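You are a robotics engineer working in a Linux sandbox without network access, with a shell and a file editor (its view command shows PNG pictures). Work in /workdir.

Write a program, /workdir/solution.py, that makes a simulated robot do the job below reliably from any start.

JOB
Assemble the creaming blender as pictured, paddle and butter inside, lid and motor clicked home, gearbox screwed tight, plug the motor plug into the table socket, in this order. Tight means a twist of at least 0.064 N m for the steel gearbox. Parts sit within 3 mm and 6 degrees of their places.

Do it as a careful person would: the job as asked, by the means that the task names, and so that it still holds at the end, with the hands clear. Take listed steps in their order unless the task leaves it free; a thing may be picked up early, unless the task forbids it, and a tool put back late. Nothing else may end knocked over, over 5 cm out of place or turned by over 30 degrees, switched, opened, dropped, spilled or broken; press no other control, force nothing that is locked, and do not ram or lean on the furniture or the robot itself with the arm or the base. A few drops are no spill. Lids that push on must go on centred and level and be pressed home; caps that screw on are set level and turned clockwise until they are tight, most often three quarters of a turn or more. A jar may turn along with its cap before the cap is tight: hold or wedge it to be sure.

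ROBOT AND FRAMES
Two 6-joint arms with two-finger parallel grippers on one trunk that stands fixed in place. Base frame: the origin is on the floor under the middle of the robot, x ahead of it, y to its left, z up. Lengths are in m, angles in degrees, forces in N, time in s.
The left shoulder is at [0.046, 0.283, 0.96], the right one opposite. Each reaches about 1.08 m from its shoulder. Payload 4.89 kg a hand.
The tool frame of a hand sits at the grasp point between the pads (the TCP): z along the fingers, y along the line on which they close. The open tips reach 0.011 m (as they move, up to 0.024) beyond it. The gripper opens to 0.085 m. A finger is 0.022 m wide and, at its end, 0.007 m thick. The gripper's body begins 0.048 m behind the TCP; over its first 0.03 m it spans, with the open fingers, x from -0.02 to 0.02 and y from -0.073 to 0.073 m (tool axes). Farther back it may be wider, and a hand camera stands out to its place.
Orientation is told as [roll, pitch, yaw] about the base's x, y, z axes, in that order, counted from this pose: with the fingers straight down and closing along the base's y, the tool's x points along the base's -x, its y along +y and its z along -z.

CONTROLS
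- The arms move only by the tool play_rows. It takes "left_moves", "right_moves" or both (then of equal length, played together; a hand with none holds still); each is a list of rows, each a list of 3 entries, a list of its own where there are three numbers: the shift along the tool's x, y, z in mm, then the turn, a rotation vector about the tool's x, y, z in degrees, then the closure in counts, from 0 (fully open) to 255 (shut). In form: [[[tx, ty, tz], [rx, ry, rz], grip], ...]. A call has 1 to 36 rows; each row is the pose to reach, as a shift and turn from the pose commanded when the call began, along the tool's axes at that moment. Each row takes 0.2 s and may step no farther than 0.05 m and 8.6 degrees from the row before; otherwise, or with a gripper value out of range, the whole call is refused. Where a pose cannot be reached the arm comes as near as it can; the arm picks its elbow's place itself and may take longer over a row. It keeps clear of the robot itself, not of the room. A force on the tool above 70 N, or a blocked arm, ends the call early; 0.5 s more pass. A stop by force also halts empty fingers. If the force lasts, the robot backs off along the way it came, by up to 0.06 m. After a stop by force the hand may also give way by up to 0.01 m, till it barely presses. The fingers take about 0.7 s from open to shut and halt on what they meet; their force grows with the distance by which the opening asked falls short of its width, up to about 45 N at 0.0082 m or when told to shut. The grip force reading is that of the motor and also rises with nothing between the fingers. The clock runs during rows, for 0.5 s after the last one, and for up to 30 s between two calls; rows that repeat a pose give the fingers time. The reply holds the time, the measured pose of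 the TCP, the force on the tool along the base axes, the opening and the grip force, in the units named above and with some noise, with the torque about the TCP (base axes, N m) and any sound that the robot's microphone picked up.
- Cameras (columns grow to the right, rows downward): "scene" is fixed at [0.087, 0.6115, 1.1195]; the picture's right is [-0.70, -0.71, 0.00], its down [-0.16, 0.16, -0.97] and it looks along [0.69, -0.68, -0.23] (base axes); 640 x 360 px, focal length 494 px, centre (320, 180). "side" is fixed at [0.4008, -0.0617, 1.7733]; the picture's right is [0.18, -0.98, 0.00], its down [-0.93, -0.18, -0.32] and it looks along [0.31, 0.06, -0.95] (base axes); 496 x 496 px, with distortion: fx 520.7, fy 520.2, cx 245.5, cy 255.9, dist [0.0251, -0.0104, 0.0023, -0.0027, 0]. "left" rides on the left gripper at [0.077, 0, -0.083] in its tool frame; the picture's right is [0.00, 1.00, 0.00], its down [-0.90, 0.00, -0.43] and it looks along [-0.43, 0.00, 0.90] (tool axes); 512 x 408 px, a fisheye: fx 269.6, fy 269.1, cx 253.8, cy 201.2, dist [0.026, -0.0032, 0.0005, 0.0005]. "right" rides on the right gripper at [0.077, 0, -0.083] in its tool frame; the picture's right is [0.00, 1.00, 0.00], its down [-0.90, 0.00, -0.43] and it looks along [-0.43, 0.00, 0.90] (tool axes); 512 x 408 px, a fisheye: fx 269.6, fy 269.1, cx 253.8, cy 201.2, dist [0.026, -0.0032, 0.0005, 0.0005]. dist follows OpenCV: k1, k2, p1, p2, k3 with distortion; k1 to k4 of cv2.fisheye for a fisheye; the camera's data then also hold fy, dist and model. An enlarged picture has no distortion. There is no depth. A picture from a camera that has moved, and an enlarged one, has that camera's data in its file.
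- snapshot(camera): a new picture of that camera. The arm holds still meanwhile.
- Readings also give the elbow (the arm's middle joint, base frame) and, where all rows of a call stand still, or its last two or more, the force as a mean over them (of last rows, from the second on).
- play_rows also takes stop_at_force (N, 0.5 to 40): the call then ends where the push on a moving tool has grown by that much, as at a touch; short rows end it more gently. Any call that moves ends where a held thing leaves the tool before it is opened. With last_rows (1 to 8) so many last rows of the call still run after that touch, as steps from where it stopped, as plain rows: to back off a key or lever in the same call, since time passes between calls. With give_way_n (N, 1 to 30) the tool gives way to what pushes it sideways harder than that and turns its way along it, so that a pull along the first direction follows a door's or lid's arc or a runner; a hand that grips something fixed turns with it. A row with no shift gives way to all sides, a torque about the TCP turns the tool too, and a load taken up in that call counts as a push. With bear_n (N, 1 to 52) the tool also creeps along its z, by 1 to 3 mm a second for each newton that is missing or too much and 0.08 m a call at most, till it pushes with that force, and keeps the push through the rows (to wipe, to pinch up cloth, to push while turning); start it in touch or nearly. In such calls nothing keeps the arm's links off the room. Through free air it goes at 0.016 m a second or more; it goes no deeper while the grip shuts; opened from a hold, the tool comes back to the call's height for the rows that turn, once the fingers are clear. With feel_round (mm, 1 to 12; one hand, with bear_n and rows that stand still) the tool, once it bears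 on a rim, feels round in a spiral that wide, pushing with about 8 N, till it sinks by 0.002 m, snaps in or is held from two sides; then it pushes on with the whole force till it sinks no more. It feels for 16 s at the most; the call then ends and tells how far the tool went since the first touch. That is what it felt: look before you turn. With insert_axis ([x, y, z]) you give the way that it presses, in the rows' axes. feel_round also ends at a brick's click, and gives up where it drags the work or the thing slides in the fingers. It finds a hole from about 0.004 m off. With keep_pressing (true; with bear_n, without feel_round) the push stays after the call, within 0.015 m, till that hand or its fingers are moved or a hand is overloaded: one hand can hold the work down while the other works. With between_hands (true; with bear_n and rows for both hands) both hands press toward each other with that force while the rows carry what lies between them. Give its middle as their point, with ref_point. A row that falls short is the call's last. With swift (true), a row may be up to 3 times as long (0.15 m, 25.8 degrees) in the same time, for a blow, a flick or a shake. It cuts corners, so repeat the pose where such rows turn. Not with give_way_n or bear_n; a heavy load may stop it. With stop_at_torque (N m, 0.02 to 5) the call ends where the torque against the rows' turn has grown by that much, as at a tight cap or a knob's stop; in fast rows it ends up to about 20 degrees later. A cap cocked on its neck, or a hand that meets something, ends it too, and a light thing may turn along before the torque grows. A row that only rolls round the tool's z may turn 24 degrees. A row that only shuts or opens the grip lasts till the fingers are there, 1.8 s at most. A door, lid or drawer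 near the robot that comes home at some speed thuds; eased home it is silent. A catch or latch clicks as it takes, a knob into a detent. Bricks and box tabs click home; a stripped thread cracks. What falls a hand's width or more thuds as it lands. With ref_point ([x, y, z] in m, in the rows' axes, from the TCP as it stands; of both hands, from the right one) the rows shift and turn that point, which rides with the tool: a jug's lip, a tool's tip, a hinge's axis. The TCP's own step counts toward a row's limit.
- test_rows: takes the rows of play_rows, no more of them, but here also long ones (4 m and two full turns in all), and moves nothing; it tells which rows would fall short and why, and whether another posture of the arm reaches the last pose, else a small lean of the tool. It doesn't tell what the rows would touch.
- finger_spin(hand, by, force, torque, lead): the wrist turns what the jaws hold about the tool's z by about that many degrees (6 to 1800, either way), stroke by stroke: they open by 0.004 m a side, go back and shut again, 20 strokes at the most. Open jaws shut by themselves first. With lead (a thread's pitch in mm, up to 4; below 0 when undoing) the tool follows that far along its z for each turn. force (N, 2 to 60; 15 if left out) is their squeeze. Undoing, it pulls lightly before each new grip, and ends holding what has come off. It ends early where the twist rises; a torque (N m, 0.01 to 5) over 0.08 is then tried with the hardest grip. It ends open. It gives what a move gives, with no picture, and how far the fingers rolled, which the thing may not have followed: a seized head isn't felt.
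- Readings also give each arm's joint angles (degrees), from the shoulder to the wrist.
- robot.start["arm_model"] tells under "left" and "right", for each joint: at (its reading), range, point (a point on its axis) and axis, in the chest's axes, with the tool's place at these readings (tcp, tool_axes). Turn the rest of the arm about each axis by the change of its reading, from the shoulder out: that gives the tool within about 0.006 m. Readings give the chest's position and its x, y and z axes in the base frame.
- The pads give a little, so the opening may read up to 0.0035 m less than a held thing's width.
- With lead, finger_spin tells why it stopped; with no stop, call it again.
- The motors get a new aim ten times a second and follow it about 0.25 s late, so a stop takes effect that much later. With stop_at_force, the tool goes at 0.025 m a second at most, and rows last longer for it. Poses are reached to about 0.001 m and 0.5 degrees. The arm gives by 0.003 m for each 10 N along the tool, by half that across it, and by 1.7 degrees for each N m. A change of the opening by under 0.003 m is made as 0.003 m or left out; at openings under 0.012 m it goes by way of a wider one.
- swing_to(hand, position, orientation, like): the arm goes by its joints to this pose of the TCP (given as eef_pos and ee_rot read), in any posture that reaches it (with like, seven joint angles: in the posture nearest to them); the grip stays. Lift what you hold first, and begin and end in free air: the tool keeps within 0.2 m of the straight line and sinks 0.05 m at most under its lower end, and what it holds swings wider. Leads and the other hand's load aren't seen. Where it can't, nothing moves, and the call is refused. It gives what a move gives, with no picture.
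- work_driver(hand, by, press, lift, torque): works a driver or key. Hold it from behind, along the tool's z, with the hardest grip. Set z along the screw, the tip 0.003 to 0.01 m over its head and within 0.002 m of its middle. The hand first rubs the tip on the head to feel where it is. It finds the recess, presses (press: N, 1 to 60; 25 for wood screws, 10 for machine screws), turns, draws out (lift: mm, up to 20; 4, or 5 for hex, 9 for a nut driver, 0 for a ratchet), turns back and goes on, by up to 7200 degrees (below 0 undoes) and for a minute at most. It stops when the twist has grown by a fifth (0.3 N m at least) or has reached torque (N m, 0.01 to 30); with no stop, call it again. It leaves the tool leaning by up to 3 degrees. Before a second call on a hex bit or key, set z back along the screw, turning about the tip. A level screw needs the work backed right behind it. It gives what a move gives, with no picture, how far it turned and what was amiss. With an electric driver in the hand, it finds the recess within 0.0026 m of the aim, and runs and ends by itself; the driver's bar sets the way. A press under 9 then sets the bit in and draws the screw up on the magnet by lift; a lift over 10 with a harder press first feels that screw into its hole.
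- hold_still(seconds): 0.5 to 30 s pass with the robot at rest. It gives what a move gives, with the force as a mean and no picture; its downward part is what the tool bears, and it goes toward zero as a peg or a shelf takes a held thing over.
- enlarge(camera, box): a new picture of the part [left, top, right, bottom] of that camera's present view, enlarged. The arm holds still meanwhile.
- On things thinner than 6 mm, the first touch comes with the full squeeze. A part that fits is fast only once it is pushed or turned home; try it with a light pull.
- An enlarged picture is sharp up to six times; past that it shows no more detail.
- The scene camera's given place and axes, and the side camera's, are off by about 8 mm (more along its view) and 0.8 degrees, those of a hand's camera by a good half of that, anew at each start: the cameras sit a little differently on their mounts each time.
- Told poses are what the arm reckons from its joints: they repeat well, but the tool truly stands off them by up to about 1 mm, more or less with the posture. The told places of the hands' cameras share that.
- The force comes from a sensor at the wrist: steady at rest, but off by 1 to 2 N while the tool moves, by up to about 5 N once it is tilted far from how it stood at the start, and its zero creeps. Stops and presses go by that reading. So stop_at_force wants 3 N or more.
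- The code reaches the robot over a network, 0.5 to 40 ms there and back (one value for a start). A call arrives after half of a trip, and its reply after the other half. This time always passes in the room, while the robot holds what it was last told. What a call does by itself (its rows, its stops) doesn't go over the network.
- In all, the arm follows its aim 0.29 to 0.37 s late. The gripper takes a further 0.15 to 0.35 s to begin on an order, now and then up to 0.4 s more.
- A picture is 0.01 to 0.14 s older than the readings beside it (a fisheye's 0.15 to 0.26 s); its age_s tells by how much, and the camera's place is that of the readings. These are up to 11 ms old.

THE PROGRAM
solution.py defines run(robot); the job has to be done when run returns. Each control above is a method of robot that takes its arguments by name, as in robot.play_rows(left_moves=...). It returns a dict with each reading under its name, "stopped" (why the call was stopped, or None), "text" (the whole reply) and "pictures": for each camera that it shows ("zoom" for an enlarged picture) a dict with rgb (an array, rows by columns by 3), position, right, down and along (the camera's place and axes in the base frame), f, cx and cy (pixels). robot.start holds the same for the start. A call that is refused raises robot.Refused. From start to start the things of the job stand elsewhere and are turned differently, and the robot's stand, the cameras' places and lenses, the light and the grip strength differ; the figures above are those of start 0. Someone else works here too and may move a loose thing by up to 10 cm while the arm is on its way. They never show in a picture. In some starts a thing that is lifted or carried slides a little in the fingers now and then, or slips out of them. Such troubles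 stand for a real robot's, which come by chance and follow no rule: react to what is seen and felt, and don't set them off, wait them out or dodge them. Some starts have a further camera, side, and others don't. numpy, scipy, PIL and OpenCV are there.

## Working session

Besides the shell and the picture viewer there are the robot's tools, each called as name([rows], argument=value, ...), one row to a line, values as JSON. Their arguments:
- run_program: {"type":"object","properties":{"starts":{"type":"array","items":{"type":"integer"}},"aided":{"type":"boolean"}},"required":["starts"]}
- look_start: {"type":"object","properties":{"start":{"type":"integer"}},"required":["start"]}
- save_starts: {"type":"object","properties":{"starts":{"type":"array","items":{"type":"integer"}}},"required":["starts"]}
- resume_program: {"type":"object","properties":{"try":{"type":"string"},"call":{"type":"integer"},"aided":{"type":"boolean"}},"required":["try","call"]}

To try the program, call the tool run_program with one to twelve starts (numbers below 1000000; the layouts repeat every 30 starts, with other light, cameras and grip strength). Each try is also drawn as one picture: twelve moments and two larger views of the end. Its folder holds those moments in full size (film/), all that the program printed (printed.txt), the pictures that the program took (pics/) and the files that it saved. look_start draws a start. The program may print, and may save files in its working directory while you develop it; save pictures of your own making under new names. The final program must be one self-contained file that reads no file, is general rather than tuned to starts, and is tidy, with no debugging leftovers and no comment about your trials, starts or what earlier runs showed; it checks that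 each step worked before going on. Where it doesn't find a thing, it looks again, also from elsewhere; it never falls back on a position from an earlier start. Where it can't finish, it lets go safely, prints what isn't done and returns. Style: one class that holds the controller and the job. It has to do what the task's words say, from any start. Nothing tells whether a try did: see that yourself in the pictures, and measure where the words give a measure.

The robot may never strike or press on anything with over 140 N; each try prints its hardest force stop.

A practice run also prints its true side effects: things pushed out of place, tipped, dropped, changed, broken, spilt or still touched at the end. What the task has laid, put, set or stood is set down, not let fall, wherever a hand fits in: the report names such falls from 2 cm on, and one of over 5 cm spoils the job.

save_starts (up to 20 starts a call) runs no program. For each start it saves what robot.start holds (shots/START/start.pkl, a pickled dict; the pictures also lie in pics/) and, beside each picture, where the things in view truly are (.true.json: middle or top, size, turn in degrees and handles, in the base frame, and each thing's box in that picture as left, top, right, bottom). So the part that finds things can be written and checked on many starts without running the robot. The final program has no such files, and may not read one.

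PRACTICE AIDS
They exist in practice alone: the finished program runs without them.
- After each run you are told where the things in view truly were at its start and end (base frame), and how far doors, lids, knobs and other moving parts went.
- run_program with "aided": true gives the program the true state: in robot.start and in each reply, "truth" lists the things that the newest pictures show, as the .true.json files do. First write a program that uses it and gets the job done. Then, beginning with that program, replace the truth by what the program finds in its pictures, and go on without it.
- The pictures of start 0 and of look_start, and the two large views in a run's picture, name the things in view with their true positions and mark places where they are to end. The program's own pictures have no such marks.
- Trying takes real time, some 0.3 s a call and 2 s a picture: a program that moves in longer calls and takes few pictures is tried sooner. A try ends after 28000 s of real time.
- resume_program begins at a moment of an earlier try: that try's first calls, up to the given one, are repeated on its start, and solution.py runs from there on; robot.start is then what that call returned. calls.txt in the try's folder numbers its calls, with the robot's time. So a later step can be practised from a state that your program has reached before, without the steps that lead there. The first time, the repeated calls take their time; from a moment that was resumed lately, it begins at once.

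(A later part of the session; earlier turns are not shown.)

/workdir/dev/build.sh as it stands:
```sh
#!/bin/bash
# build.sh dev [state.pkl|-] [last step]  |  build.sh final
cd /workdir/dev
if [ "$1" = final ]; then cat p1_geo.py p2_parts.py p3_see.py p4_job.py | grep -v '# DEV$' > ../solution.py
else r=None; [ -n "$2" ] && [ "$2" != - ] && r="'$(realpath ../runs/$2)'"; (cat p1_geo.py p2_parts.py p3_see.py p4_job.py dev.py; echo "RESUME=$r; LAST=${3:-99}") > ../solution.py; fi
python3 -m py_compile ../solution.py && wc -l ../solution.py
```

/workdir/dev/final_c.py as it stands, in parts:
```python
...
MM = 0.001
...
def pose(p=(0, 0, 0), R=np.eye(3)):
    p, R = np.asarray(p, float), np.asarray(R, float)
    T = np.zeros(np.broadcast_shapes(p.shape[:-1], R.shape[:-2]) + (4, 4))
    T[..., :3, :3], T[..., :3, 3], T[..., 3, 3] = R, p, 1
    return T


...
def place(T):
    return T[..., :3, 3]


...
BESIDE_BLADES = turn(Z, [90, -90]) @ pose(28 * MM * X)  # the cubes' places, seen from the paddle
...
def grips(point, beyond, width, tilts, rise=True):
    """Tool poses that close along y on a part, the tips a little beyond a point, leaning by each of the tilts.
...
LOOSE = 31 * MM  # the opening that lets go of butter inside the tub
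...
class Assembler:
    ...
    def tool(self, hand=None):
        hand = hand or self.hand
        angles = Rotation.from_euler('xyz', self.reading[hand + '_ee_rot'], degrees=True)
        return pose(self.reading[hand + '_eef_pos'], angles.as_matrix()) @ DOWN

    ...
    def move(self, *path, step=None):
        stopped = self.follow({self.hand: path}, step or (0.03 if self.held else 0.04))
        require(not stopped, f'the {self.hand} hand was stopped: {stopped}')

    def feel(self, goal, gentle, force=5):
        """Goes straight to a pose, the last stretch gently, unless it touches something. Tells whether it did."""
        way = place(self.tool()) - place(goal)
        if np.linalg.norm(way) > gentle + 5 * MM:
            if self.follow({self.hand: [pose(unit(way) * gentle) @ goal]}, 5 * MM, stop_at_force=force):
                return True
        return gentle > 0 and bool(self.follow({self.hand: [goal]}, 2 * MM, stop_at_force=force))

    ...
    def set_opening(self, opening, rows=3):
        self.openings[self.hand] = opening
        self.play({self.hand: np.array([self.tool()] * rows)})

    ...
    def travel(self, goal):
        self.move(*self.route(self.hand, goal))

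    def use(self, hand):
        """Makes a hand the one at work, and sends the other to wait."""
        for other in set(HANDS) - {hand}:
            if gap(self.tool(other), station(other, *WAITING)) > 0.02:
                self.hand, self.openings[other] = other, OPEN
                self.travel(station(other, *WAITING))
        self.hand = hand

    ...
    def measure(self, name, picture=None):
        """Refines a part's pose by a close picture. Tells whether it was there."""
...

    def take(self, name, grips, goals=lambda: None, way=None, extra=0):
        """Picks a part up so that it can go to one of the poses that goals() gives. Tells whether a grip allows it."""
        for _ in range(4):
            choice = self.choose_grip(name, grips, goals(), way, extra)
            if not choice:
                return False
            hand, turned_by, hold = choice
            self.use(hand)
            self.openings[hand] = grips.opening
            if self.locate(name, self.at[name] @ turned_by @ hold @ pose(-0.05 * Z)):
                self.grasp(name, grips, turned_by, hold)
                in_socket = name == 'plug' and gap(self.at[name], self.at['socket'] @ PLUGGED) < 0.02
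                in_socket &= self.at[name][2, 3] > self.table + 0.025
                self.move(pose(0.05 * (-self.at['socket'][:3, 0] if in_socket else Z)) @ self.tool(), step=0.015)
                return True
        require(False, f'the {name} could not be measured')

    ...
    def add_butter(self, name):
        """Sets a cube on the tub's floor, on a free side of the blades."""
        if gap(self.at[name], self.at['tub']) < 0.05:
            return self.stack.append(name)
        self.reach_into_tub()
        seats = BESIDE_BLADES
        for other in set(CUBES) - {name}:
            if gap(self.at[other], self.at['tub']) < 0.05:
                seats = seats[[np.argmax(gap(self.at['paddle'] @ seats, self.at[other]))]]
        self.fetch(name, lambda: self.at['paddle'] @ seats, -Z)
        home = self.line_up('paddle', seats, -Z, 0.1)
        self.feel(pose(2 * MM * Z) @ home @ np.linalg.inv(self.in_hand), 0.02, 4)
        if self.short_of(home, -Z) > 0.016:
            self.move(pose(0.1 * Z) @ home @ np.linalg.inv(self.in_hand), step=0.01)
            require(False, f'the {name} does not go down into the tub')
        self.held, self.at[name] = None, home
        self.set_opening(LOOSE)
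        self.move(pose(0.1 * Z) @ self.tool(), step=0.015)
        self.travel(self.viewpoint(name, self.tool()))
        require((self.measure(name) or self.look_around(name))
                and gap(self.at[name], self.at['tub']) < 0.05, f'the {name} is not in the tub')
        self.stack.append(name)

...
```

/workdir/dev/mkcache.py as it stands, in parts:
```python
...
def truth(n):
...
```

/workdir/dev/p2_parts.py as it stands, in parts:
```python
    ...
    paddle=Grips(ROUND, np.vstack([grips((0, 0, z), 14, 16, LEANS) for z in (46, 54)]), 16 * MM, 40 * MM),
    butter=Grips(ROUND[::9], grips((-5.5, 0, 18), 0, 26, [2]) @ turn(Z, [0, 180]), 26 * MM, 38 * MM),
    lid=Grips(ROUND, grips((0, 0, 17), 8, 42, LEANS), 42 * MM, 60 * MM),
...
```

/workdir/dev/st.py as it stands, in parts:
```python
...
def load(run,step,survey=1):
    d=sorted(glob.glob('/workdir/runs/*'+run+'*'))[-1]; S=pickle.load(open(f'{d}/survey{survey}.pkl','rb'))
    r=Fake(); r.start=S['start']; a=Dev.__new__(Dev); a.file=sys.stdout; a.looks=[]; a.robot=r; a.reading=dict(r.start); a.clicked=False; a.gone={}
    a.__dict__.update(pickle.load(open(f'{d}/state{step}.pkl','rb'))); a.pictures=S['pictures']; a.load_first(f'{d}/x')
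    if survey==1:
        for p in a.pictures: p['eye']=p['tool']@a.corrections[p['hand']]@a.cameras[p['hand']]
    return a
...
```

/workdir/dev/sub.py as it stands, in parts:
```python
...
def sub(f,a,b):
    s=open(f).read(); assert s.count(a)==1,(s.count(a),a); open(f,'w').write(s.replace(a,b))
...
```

View /tmp/a.png

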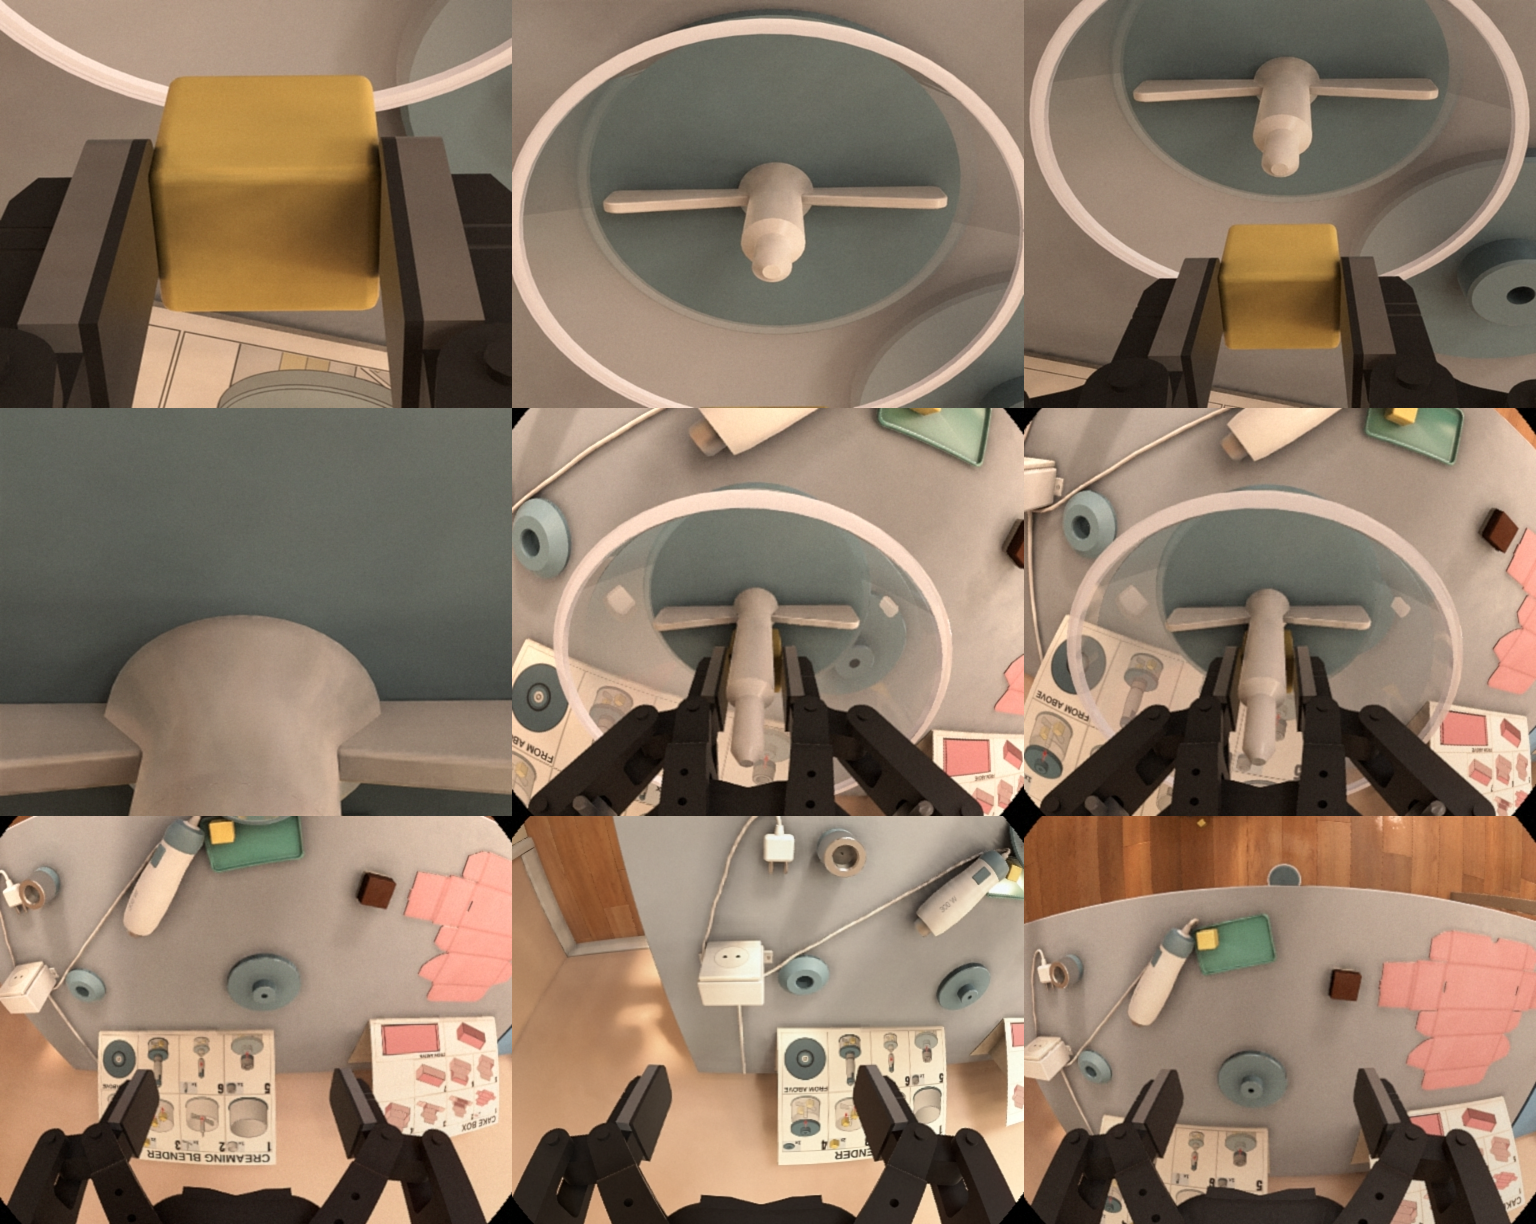

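```bash
cd /workdir; cat dev/dev.py; cat dev/x.sh; cat > solution.py <<'E'
import numpy as np
def show(r):
    print({k:(np.round(v,4).tolist() if not isinstance(v,str) and v is not None else v) for k,v in r.items() if k.startswith('left') and 'joint' not in k and 'elbow' not in k or k in('stopped','clock')})
def run(robot):
    show(robot.start); print(robot.start['text'][:600])
    r=robot.snapshot(camera='left')
    for t in r.get('truth',[]):
        if any(w in t['name'] for w in('round creaming tub','paddle','butter cube')): print(t['name'],t.get('middle'))
    r=robot.snapshot(camera='scene')
    print('\n'*3)
E
```

```text
# ---------------------------------------------------------------- development harness
import pickle, time, os, traceback
np.set_printoptions(suppress=True, precision=4, linewidth=200)
KEY={'round creaming tub':'tub','creaming paddle':'paddle','butter cube':'butter','creaming tub lid':'lid','steel gearbox':'gearbox','blender motor':'motor','motor plug':'plug','table socket':'socket'}
CENTRE=dict(tub=(0,0,42.5),paddle=(0,0,46),butter=(0,0,13),lid=(0,0,17),gearbox=(0,0,23),motor=(0,0,94),plug=(9.5,0,9),socket=(11,0,44),holder=(0,0,10))
STATE=('arms','lenses','cameras','corrections','openings','hand','held','in_hand','taken_from','table','bare','extent','walls','at','stack','grips','misses','cords')
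class Dev(Assembler):
    first_step=0; calls=0; last_step=99
    def __init__(s, robot, state=None):
        s.file=open('log.txt','w',buffering=1); s.looks=[]
        if state:
            s.robot=robot; s.reading=dict(robot.start); s.clicked=False; s.gone={}; s.troubles=(RuntimeError,robot.Refused); s.__dict__.update(pickle.load(open(state,'rb'))); s.load_first(state)
        else: super().__init__(robot)
    def load_first(s,state):
        import glob
        s.first_path=getattr(s,'first_path',None) or [f for f in sorted(glob.glob('/workdir/runs/*_'+os.path.dirname(state).split('_')[-1]+'/state0.pkl')) if f.split('/')[-2]<=os.path.dirname(state).split('/')[-1]][-1].replace('state0','survey1')
        if getattr(s,'cords',None) is None: s.cords=np.zeros(FIELD.shape[:2],np.uint8)
        s.first_survey=pickle.load(open(s.first_path,'rb'))['pictures']
        s.last_survey=s.first_survey
        for p in s.first_survey: p['eye']=p['tool']@s.corrections[p['hand']]@s.cameras[p['hand']]
    def call(s, control, **kw):
        r=super().call(control, **kw); s.calls+=1
        extra=[l[:160] for l in r['text'].split('\n') if l and not l.startswith(('left','right','chest','clock','picture','zoom'))]
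        if control=='play_rows' and extra: s.log('   reply',extra,s.reading[s.hand+'_force'])
        if control=='play_rows' and 'left the tool' in r['text']: s.log('   DROP',s.held,np.round(place(s.tool()),3))
        return r
    def log(s,*a):
        if a[0] in('measure','held'):
            _,name,T,q,pic=a; c=apply(T,np.array([CENTRE[kind(name)]])*MM)[0]
            tr=[t for t in s.reading.get('truth',[]) if KEY.get(t['name'])==kind(name)]; tr=min(tr,key=lambda t:np.linalg.norm(c-t['centre']),default=None)
            old=s.at[name] if a[0]=='measure' else pic['tool']@s.in_hand; ax=np.eye(3) if a[0]=='measure' else pic['tool'][:3,:3]
            s.looks.append(dict(what=a[0],name=name,T=T,old=old,q=q,call=s.calls,truth=tr,cover=s.cover(pic['tool'],a[0]=='measure'),pic={k:v for k,v in pic.items() if k not in('soft','tones')}))
            a=[a[0],name,'q %.2f'%q,'moved',np.round((c-apply(old,np.array([CENTRE[kind(name)]])*MM)[0])@ax*1e3,1),np.round(rotvec(T@np.linalg.inv(old))@ax,1)]
            if tr: a+=['ERR',np.round((c-tr['centre'])*1e3,1),'tilt %.1f/%s'%(lean(T),tr['tilt'])]
        print('#%d %.0fs'%(s.calls,s.reading['clock']),*a,file=s.file)
    def survey(s):
        p=super().survey(); s.surveys=getattr(s,'surveys',0)+1; s.log('survey',len(p))
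        pickle.dump(dict(pictures=p,truth=s.reading.get('truth'),start={k:v for k,v in s.robot.start.items()}),open('survey%d.pkl'%s.surveys,'wb')); return p
    def attempt(s,label,step):
        if s.first_step>s.last_step: return False
        pickle.dump({**{k:getattr(s,k,None) for k in STATE if k!='grips'},'grips':None,'first_step':s.first_step,'calls':s.calls},open('state%d.pkl'%s.first_step,'wb'))
        s.log('=== step',s.first_step,label)
        def logged():
            try: step()
            except Exception as e: s.log('!!!',repr(e) if isinstance(e,RuntimeError) else traceback.format_exc()); raise
        ok=super().attempt(label,logged); s.first_step+=1; return ok
def topple(d,name,angle,xy,up=0):
    G=pose([*xy,d.table])@ROUND[::2]@turn(Y,angle)@turn(Z,90*(name=='paddle')); G[:,2,3]+=up+d.table-apply(G[0],SKINS[name])[:,2].min()
    g=MOVING[name]._replace(holds=MOVING[name].holds[3:])
    if name=='paddle': g=g._replace(turns=ROUND[[9,27]]); G=G
    assert d.take(name,g,lambda:G@(turn(Z,90) if name=='paddle' else pose()))
    T=G[d.choose_goal(G)]; aim=lambda h:pose(h*Z)@T@np.linalg.inv(d.in_hand)
    d.travel(aim(0.04)); d.feel(aim(0),0.01); d.put(name,T); d.let_go(OPEN,0.08)
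def run(robot):
    d=Dev(robot,RESUME); d.last_step=LAST
    try: d.do_job()
    finally: pickle.dump(d.looks,open('looks.pkl','wb')); d.log('end')
#!/bin/bash
# x.sh RUN/stateN.pkl < body : experiment with Dev object d
cd /workdir; dev/build.sh dev $1 > /dev/null
( echo "def run(robot):"; echo "    d=Dev(robot,RESUME)"; echo "    def truth(*k):"; echo "        d.call('snapshot',camera='scene'); a=list(d.reading['truth']); d.call('snapshot',camera=d.hand); return {KEY[t['name']]:t for t in a+d.reading['truth'] if KEY.get(t['name']) in k}"; echo "    try:"; sed 's/^/        /'; echo "    finally: pickle.dump(d.looks,open('looks.pkl','wb'))" ) >> solution.py; python3 -m py_compile solution.py
```

resume_program(try="057_start2018", call=71, aided=true)

```text
start 2018: the program ran to its end; ended at 150 s after 2 calls; force stops 0; side effects: butter cube is still touched; creaming tub is still touched; picture: runs/058_start2018/film.png
truly, at the start (base frame, m): round creaming tub middle [0.881, 0.01, 0.782], turned 10.0 degrees; creaming paddle middle [0.776, 0.263, 0.786], turned -57.0 degrees; butter cube middle [0.663, 0.235, 0.757], turned -75.0 degrees; butter cube middle [0.673, 0.182, 0.757], turned -84.0 degrees; creaming tub lid middle [0.923, 0.225, 0.757], turned 159.0 degrees; steel gearbox middle [0.686, -0.106, 0.763], turned 86.0 degrees; blender motor middle [0.711, 0.089, 0.766], turned 55.0 degrees; motor plug middle [0.697, -0.18, 0.749], turned -90.0 degrees; table socket middle [0.846, -0.245, 0.784], turned -90.0 degrees; motor cord middle [0.77, -0.123, 0.745]; butter plate middle [0.668, 0.209, 0.744], turned -80.0 degrees; brownie middle [0.73, 0.38, 0.752], turned -96.0 degrees
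truly, at the end (base frame, m): round creaming tub middle [0.859, 0.104, 0.782], turned 21.0 degrees; creaming paddle middle [0.859, 0.104, 0.792], turned -70.0 degrees; butter cube middle [0.885, 0.114, 0.759], turned 20.0 degrees; butter cube middle [0.673, 0.182, 0.757], turned -84.0 degrees; creaming tub lid middle [0.923, 0.225, 0.757], turned 159.0 degrees; steel gearbox middle [0.686, -0.106, 0.763], turned 86.0 degrees; blender motor middle [0.711, 0.089, 0.766], turned 55.0 degrees; motor plug middle [0.697, -0.18, 0.749], turned -90.0 degrees; table socket middle [0.846, -0.245, 0.784], turned -90.0 degrees; butter plate middle [0.668, 0.209, 0.744], turned -80.0 degrees; motor holder middle [0.91, -0.13, 0.75], turned -90.0 degrees; motor cord middle [0.77, -0.123, 0.745]; creaming blender leaflet middle [1.159, 0.04, 0.873], turned -90.0 degrees; brownie middle [0.73, 0.38, 0.752], turned -96.0 degrees; pink cake box right inner wall middle [0.733, 0.474, 0.741], turned to 0.0 degrees (shut 90.0, open 0.0); pink cake box right wall top middle [0.733, 0.505, 0.741], turned to -0.0 degrees (shut 90.0, open 0.0)
truly, parts that move: pink cake box right inner wall turns from 90 (shut) to 0 (open) degrees: 0 at the start, 0 to 0 on the way, 0 at the end; pink cake box right wall top turns from 90 (shut) to 0 (open) degrees: -0 at the start, -0 to -0 on the way, -0 at the end; pink cake box right outer wall turns from 90 (shut) to 0 (open) degrees: -0 at the start, -0 to -0 on the way, -0 at the end; pink cake box right front ear turns from 90 (shut) to 0 (open) degrees: -0 at the start, -0 to -0 on the way, -0 at the end; pink cake box right back ear turns from 90 (shut) to 0 (open) degrees: 0 at the start, 0 to 0 on the way, 0 at the end
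{'stopped': None, 'clock': 150.2, 'left_eef_pos': [0.8792, 0.1116, 0.7896], 'left_ee_rot': [0.2, -2.2, 19.5], 'left_force': [-0.4, 0.5, 0.5], 'left_mean force': [-0.52, 0.49, 0.39], 'left_wrist_torque': [-0.06, -0.03, -0.01], 'left_width': 0.0252, 'left_grip_force': 2.9}
clock: 150.2
left_eef_pos: [0.8792, 0.1116, 0.7896]
left_ee_rot: [0.2, -2.2, 19.5]
left_force: [-0.4, 0.5, 0.5]
left_mean force: [-0.52, 0.49, 0.39]
left_wrist_torque: [-0.06, -0.03, -0.01]
left_width: 0.0252
left_grip_force: 2.9
left_joint angles: [12.2, 64.5, 0.0, 42.4, 108.7, 91.3, 31.7]
left_elbow: [0.434, 0.3321, 1.1429]
right_eef_pos: [0.4704, -0.4197, 1.082]
right_ee_rot: [-0.2, -0.1, -0.2]
right_force: [0.7, -0.1, 0.2]
right_mean force: [0.4, -0.05, 0.24]
right_wrist_torque: [0.0, 0.08, 0.0]
right_width: 0.0853
right_grip_force: 0.0
right_joint angles: [-18.9, -13.8, 0.0, 111.0, 97.4, 
round creaming tub None
creaming paddle None
butter cube None
butter cube None
```

resume_program(try="057_start2018", call=72, aided=true)

```text
start 2018: the program ran to its end; ended at 156 s after 2 calls; force stops 0; side effects: butter cube is still touched; creaming tub is still touched; picture: runs/059_start2018/film.png
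truly, at the start (base frame, m): round creaming tub middle [0.881, 0.01, 0.782], turned 10.0 degrees; creaming paddle middle [0.776, 0.263, 0.786], turned -57.0 degrees; butter cube middle [0.663, 0.235, 0.757], turned -75.0 degrees; butter cube middle [0.673, 0.182, 0.757], turned -84.0 degrees; creaming tub lid middle [0.923, 0.225, 0.757], turned 159.0 degrees; steel gearbox middle [0.686, -0.106, 0.763], turned 86.0 degrees; blender motor middle [0.711, 0.089, 0.766], turned 55.0 degrees; motor plug middle [0.697, -0.18, 0.749], turned -90.0 degrees; table socket middle [0.846, -0.245, 0.784], turned -90.0 degrees; motor cord middle [0.77, -0.123, 0.745]; butter plate middle [0.668, 0.209, 0.744], turned -80.0 degrees; brownie middle [0.73, 0.38, 0.752], turned -96.0 degrees
truly, at the end (base frame, m): round creaming tub middle [0.859, 0.104, 0.782], turned 20.0 degrees; creaming paddle middle [0.859, 0.104, 0.792], turned -70.0 degrees; butter cube middle [0.884, 0.113, 0.759], turned 20.0 degrees; butter cube middle [0.673, 0.182, 0.757], turned -84.0 degrees; creaming tub lid middle [0.923, 0.225, 0.757], turned 159.0 degrees; steel gearbox middle [0.686, -0.106, 0.763], turned 86.0 degrees; blender motor middle [0.711, 0.089, 0.766], turned 55.0 degrees; motor plug middle [0.697, -0.18, 0.749], turned -90.0 degrees; table socket middle [0.846, -0.245, 0.784], turned -90.0 degrees; butter plate middle [0.668, 0.209, 0.744], turned -80.0 degrees; motor holder middle [0.91, -0.13, 0.75], turned -90.0 degrees; motor cord middle [0.77, -0.123, 0.745]; creaming blender leaflet middle [1.159, 0.04, 0.873], turned -90.0 degrees; brownie middle [0.73, 0.38, 0.752], turned -96.0 degrees; pink cake box right inner wall middle [0.733, 0.474, 0.741], turned to 0.0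 degrees (shut 90.0, open 0.0); pink cake box right wall top middle [0.733, 0.505, 0.741], turned to -0.0 degrees (shut 90.0, open 0.0)
truly, parts that move: pink cake box right inner wall turns from 90 (shut) to 0 (open) degrees: 0 at the start, 0 to 0 on the way, 0 at the end; pink cake box right wall top turns from 90 (shut) to 0 (open) degrees: -0 at the start, -0 to -0 on the way, -0 at the end
{'stopped': None, 'clock': 156.3, 'left_eef_pos': [0.8793, 0.1115, 0.7897], 'left_ee_rot': [-0.1, -2.0, 19.9], 'left_force': [-0.9, 0.1, 1.3], 'left_mean force': [-0.26, -0.18, 0.72], 'left_wrist_torque': [-0.07, -0.09, 0.04], 'left_width': 0.0255, 'left_grip_force': 0.2}
clock: 156.3
left_eef_pos: [0.8793, 0.1115, 0.7897]
left_ee_rot: [-0.1, -2.0, 19.9]
left_force: [-0.9, 0.1, 1.3]
left_mean force: [-0.26, -0.18, 0.72]
left_wrist_torque: [-0.07, -0.09, 0.04]
left_width: 0.0255
left_grip_force: 0.2
left_joint angles: [12.1, 64.5, 0.0, 42.4, 108.7, 90.9, 32.0]
left_elbow: [0.434, 0.3331, 1.1429]
right_eef_pos: [0.4704, -0.4197, 1.082]
right_ee_rot: [-0.2, -0.1, -0.2]
right_force: [0.7, -0.2, 0.2]
right_mean force: [0.44, -0.06, 0.23]
right_wrist_torque: [0.01, 0.09, 0.0]
right_width: 0.0853
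right_grip_force: 0.0
right_joint angles: [-18.9, -13.8, 0.0, 111.0, 97.
round creaming tub None
creaming paddle None
butter cube None
butter cube None
```

```bash
cd /workdir; python3 - <<'E'
import glob,re
for d in sorted(glob.glob('runs/05[46]_*')):
    t={int(l.split()[0]):float(l.split()[1]) for l in open(d+'/calls.txt') if l[0].isdigit()}
    out=[]
    for l in open(d+'/log.txt'):
        if ' touch butter' in l:
            n=int(l.split()[0][1:]); out.append((l.split()[-1],round(t[n+1]-t[n],1)))
    print(d,out)
for d in sorted(glob.glob('runs/05[27]_*')):
    L=[l.split() for l in open(d+'/calls.txt') if l[0].isdigit()]
    dt=[round(float(b[1])-float(a[1]),1) for a,b in zip(L,L[1:])]
    print(d,[(dt[i],dt[i+1],dt[i+2],dt[i+3]) for i in range(len(dt)-3) if 4.0<=dt[i]<=4.5 and 2.0<=dt[i+1]<=3.3 and 2.2<=dt[i+3]<=2.6])
E
python3 -c "
import pickle
for r in ('3016','3008','3009'): s=pickle.load(open('/workdir/runs/056_start%s/state3.pkl'%r,'rb')); print(r,s['calls'],s['at']['tub'][:3,3],s['hand'])"
```

```text
runs/054_start2004 [('3.4', 1.6), ('2.7', 1.6)]
runs/054_start2005 [('2.9', 1.5), ('2.1', 1.7)]
runs/054_start3000 [('5.1', 1.6), ('1.8', 1.7)]
runs/054_start3001 [('2.1', 1.7), ('1.9', 1.6)]
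runs/054_start3002 [('3.0', 1.4), ('2.0', 1.7)]
runs/054_start3003 [('2.7', 1.6), ('1.7', 1.7)]
runs/054_start3004 [('2.5', 1.7), ('2.5', 1.7)]
runs/054_start3005 [('2.8', 1.7), ('1.8', 1.5)]
runs/054_start3006 [('2.7', 6.0), ('3.0', 2.0)]
runs/054_start3007 [('2.1', 1.7), ('3.2', 1.7)]
runs/056_start3008 [('1.3', 1.7), ('2.1', 1.7)]
runs/056_start3009 [('2.2', 6.0), ('2.3', 2.0)]
runs/056_start3010 [('2.5', 1.5), ('2.3', 1.6)]
runs/056_start3011 [('2.6', 6.1), ('2.5', 1.6)]
runs/056_start3012 [('2.5', 1.7), ('2.4', 1.5)]
runs/056_start3013 [('4.4', 1.6), ('2.3', 1.4)]
runs/056_start3014 [('3.0', 1.7), ('2.5', 1.5)]
runs/056_start3015 [('2.2', 1.7), ('1.9', 1.7)]
runs/056_start3016 [('2.6', 6.0), ('1.7', 1.6)]
runs/056_start3017 [('2.6', 1.5), ('2.4', 1.5)]
runs/056_start3018 [('2.7', 1.7), ('2.4', 1.7)]
runs/056_start3019 [('2.3', 1.5), ('4.0', 1.4)]
runs/052_start2000 [(4.2, 3.0, 1.6, 2.5), (4.2, 3.2, 1.7, 2.4)]
runs/052_start2001 [(4.3, 2.5, 1.7, 2.4), (4.3, 2.6, 1.5, 2.5)]
runs/052_start2002 [(4.3, 3.3, 1.7, 2.5), (4.4, 2.6, 1.7, 2.5)]
runs/052_start2003 [(4.3, 2.5, 1.7, 2.5), (4.3, 3.3, 1.7, 2.5)]
runs/052_start2004 [(4.2, 3.2, 1.6, 2.4), (4.2, 3.2, 1.6, 2.4)]
runs/052_start2005 [(4.3, 3.1, 1.5, 2.5), (4.2, 2.2, 1.7, 2.5)]
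runs/052_start2006 [(4.2, 3.0, 1.7, 2.4), (4.2, 3.1, 1.6, 2.4)]
runs/052_start2007 [(4.2, 3.2, 1.6, 2.4), (4.2, 2.6, 1.6, 2.4)]
runs/052_start2008 [(4.3, 3.3, 1.7, 2.5), (4.3, 2.2, 1.7, 2.5)]
runs/052_start2009 [(4.2, 2.8, 1.6, 2.4), (4.2, 3.0, 1.6, 2.4)]
runs/057_start2010 [(4.2, 3.0, 1.6, 2.5), (4.2, 3.0, 1.7, 2.4)]
runs/057_start2011 [(4.3, 3.1, 1.5, 2.5), (4.3, 3.3, 1.7, 2.4)]
runs/057_start2012 [(4.2, 3.2, 1.6, 2.4), (4.2, 3.2, 1.6, 2.4)]
runs/057_start2013 [(4.3, 3.0, 1.7, 2.4), (4.2, 3.3, 1.4, 2.5)]
runs/057_start2014 [(4.3, 2.9, 1.9, 2.5), (4.3, 3.2, 1.7, 2.5)]
runs/057_start2015 [(4.3, 3.2, 1.9, 2.5), (4.4, 3.3, 1.9, 2.6)]
runs/057_start2016 [(4.2, 3.2, 1.6, 2.4), (4.2, 3.2, 1.6, 2.4)]
runs/057_start2017 [(4.3, 3.0, 1.7, 2.4), (4.3, 3.3, 1.4, 2.5)]
runs/057_start2018 [(4.3, 3.1, 6.1, 2.5)]
runs/057_start2019 [(4.3, 3.1, 1.7, 2.5), (4.3, 3.3, 1.6, 2.5)]
runs/057_start2020 [(4.2, 2.9, 1.6, 2.4), (4.2, 3.3, 1.4, 2.4)]
runs/057_start2021 [(4.3, 2.9, 1.8, 2.5), (4.4, 3.1, 1.5, 2.5)]
3016 40 [0.80988734 0.02056191 0.73815942] left
3008 53 [0.8769062  0.09016408 0.74067051] left
3009 40 [0.79032954 0.07639289 0.73881847] left
```

```bash
cd /workdir
dev/x.sh 056_start3016/state3.pkl <<'E'
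d.use('left')
for tilt,z in ((2,18),(6,18),(10,18),(14,18),(10,21)):
    hold=grips((-5.5,0,z),0,26,[tilt])[0]
    seats=d.at['paddle']@BESIDE_BLADES; k=np.argmax(seats[:,0,3])
    d.openings['left']=25*MM
    d.travel(pose(0.1*Z)@seats[k]@hold)
    d.measure('paddle'); goal=(d.at['paddle']@BESIDE_BLADES)[k]@hold
    d.move(pose(0.1*Z)@goal)
    st=d.feel(pose(-4*MM*Z)@goal,0.02,4)
    t0=truth('tub','paddle'); T=d.tool()
    d.move(pose((2*MM+goal[2,3]-T[2,3]).clip(1*MM)*Z)@T); T2=d.tool()
    d.set_opening(44*MM); w=d.reading['left_width']; t1=truth('tub')
    d.log('tilt',tilt,z,'stopped',st,'short',round((T[2,3]-goal[2,3])*1e3,1),'z',round(T2[2,3],4),'toolz',np.round(T[:3,2],2),'r',np.round((place(T)-t0['tub']['centre'])*1e3,1),'width',w,'tub moved',np.round(np.subtract(t1['tub']['centre'],t0['tub']['centre'])*1e3,1))
    d.set_opening(22*MM); d.move(pose(0.1*Z)@d.tool(),step=0.015)
print('\n'*3)
E
```

```text
(no output)
```

resume_program(try="056_start3016", call=40, aided=true)

```text
start 3016: the program ran to its end; ended at 180 s after 65 calls; force stops 0; side effects: none; picture: runs/060_start3016/film.png
truly, at the start (base frame, m): round creaming tub middle [0.81, 0.02, 0.782], turned -90.0 degrees; creaming paddle middle [0.846, 0.209, 0.786], turned -93.0 degrees; butter cube middle [0.67, 0.256, 0.757], turned -66.0 degrees; butter cube middle [0.688, 0.205, 0.757], turned -75.0 degrees; creaming tub lid middle [0.957, 0.194, 0.757], turned -13.0 degrees; steel gearbox middle [0.681, 0.014, 0.763], turned -78.0 degrees; blender motor middle [0.744, -0.133, 0.765], turned -75.0 degrees; motor plug middle [0.749, -0.251, 0.749], turned -111.0 degrees; table socket middle [0.846, -0.245, 0.784], turned -90.0 degrees; butter plate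 middle [0.679, 0.231, 0.744], turned -71.0 degrees; brownie middle [0.73, 0.38, 0.752], turned -96.0 degrees
truly, at the end (base frame, m): round creaming tub middle [0.812, 0.02, 0.782], turned -89.0 degrees; creaming paddle middle [0.812, 0.02, 0.792], turned -109.0 degrees; butter cube middle [0.67, 0.256, 0.757], turned -66.0 degrees; butter cube middle [0.688, 0.205, 0.757], turned -75.0 degrees; creaming tub lid middle [0.957, 0.194, 0.757], turned -13.0 degrees; steel gearbox middle [0.681, 0.014, 0.763], turned -78.0 degrees; blender motor middle [0.744, -0.133, 0.765], turned -75.0 degrees; motor plug middle [0.749, -0.251, 0.749], turned -111.0 degrees; table socket middle [0.846, -0.245, 0.784], turned -90.0 degrees; motor holder middle [0.91, -0.13, 0.75], turned -90.0 degrees; motor cord middle [0.831, -0.249, 0.752]; butter plate middle [0.679, 0.231, 0.744], turned -71.0 degrees; creaming blender leaflet middle [1.159, 0.04, 0.873], turned -90.0 degrees; brownie middle [0.73, 0.38, 0.752], turned -96.0 degrees
truly, parts that move: pink cake box right inner wall turns from 90 (shut) to 0 (open) degrees: 0 at the start, 0 to 0 on the way, 0 at the end; pink cake box right wall top turns from 90 (shut) to 0 (open) degrees: -0 at the start, -0 to -0 on the way, -0 at the end; pink cake box right outer wall turns from 90 (shut) to 0 (open) degrees: -0 at the start, -0 to -0 on the way, -0 at the end; pink cake box right front ear turns from 90 (shut) to 0 (open) degrees: -0 at the start, -0 to -0 on the way, -0 at the end; pink cake box right back ear turns from 90 (shut) to 0 (open) degrees: 0 at the start, 0 to 0 on the way, 0 at the end
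```

```bash
cd /workdir; cut -c1-220 $(ls -d runs/* | tail -1)/log.txt
```

```text
#42 88s measure paddle q 0.56 moved [-0.4  0.4  0.3] [ 0.  0. -0.] ERR [-0.5  0.9 -1.5] tilt 0.0/0
#45 97s    reply ["stopped in row 11 (left hand): the force on the tool changed by as much as was asked; the commanded pose now lies on the row's line, as far along as the tool go"] [-1.0, -0.5, 0.8]
#51 104s tilt 2 18 stopped True short 1.6 z 0.7893 toolz [ 0.04 -0.01 -1.  ] r [19.9 -6.5  6.4] width 0.0271 tub moved [0. 0. 1.]
#55 109s measure paddle q 0.54 moved [0.1 0.  0.2] [ 0.   0.  -0.1] ERR [-0.4  0.9 -1.3] tilt 0.0/0
#58 118s    reply ["stopped in row 10 (left hand): the force on the tool changed by as much as was asked; the commanded pose now lies on the row's line, as far along as the tool go"] [0.0, -0.3, 1.0]
#64 125s tilt 6 18 stopped True short 0.2 z 0.7897 toolz [ 0.09 -0.04 -0.99] r [18.7 -5.7  5.7] width 0.0355 tub moved [1. 0. 0.]
#68 130s measure paddle q 0.53 moved [0.6 0.2 0.1] [0.  0.  0.6] ERR [-0.7  1.2 -1.2] tilt 0.0/0
#71 139s    reply ["stopped in row 9 (left hand): the force on the tool changed by as much as was asked; the commanded pose now lies on the row's line, as far along as the tool got"] [0.0, 0.1, 0.9]
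#77 142s tilt 10 18 stopped True short 4.0 z 0.793 toolz [ 0.16 -0.05 -0.99] r [17.7 -5.  10. ] width 0.042 tub moved [0. 0. 0.]
#81 148s measure paddle q 0.53 moved [-0.3 -0.3  0.4] [ 0.   0.  -0.2] ERR [-2.   0.9 -0.8] tilt 0.0/0
#84 156s    reply ["stopped in row 10 (left hand): the force on the tool changed by as much as was asked; the commanded pose now lies on the row's line, as far along as the tool go"] [0.4, 0.2, 0.9]
#90 159s tilt 14 18 stopped True short 3.6 z 0.7933 toolz [ 0.23 -0.08 -0.97] r [15.2 -4.4 10.3] width 0.0437 tub moved [0. 0. 0.]
#94 164s measure paddle q 0.53 moved [ 0.6 -0.1  0.1] [0.  0.  0.1] ERR [-1.4  0.9 -0.7] tilt 0.0/0
#97 172s    reply ["stopped in row 11 (left hand): the force on the tool changed by as much as was asked; the commanded pose now lies on the row's line, as far along as the tool go"] [0.0, 0.2, 1.1]
#103 175s tilt 10 21 stopped True short 0.4 z 0.7929 toolz [ 0.16 -0.06 -0.99] r [17.  -5.7  9.9] width 0.0415 tub moved [1. 0. 0.]
```

```bash
cd /workdir; cat dev/sub.py; python3 - <<'E'
exec(open('/workdir/dev/sub.py').read())
p2='/workdir/dev/p2_parts.py'
s=open(p2).read(); a="grips((-5.5, 0, 18), 0, 26, [2])"; assert a in s; open(p2,'w').write(s.replace(a,"grips((-5.5, 0, 18), 0, 26, [8])"))
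sub(p4,"self.feel(pose(2 * MM * Z) @ home @ np.linalg.inv(self.in_hand), 0.02, 4)","self.feel(pose(2.5 * MM * Z) @ home @ np.linalg.inv(self.in_hand), 0.02, 4)")
sub(p4,"""        self.set_opening(LOOSE)
        self.move(pose(0.1 * Z) @ self.tool(), step=0.015)
""","""        self.let_go_in_tub()
""")
sub(p4,"""    def take(self, name, grips,""",'''    def let_go_in_tub(self):
        """Opens a little and rises. Fingers that the tub's wall holds back would lift it, so they open higher up."""
        for _ in range(3):
            self.set_opening(LOOSE)
            if self.reading[self.hand + '_width'] > LOOSE - 1.5 * MM:
                break
            self.set_opening(self.grips.width)
            self.move(pose(5 * MM * Z) @ self.tool())
        self.move(pose(0.1 * Z) @ self.tool(), step=0.015)

    def take(self, name, grips,''')
d='/workdir/dev/dev.py'
s=open(d).read()
s=s.replace("    def log(s,*a):","""    def set_opening(s,o,rows=3):
        w=s.reading[s.hand+'_width']; super().set_opening(o,rows); n=s.reading[s.hand+'_width']
        if o>w and n<o-0.001: s.log('!!! BLOCKED opening',o,n)
    def move(s,*p,**k):
        f=np.array(s.reading[s.hand+'_force']); super().move(*p,**k); g=np.array(s.reading[s.hand+'_force'])
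        e=np.linalg.norm(place(s.tool())-place(p[-1]))
        if np.linalg.norm(g[:2])>4.5 or g[2]>4 or g[2]<(-9 if s.held=='motor' else -5) or e>0.004: s.log('!!! FORCE after move',g,'before',f,'off',round(e,4),s.held)
    def log(s,*a):""",1)
open(d,'w').write(s)
E
dev/build.sh dev; awk 'length>120' dev/p[1-4]_{geo,parts,see,job}.py 2>/dev/null | grep -v DEV
```

```text
p1,p2,p3,p4=['/workdir/dev/'+f for f in('p1_geo.py','p2_parts.py','p3_see.py','p4_job.py')]
def sub(f,a,b):
    s=open(f).read(); assert s.count(a)==1,(s.count(a),a); open(f,'w').write(s.replace(a,b))
def method(name,new,f=p4):
    """replace a whole method (or add text instead of it)"""
    import re
    s=open(f).read(); ind='    ' if f==p4 else ''
    m=re.search(r'^%sdef %s\(.*?(?=^%s(def |# ----)|^\S|\Z)'%(ind,name,ind),s,re.S|re.M) if ind else re.search(r'^def %s\(.*?\n\n\n|^def %s\(.*\Z'%(name,name),s,re.S|re.M)
    assert m,name
    open(f,'w').write(s[:m.start()]+(new.strip('\n')+('\n\n' if ind else '\n\n\n') if new.strip() else '')+s[m.end():])
1739 ../solution.py
```

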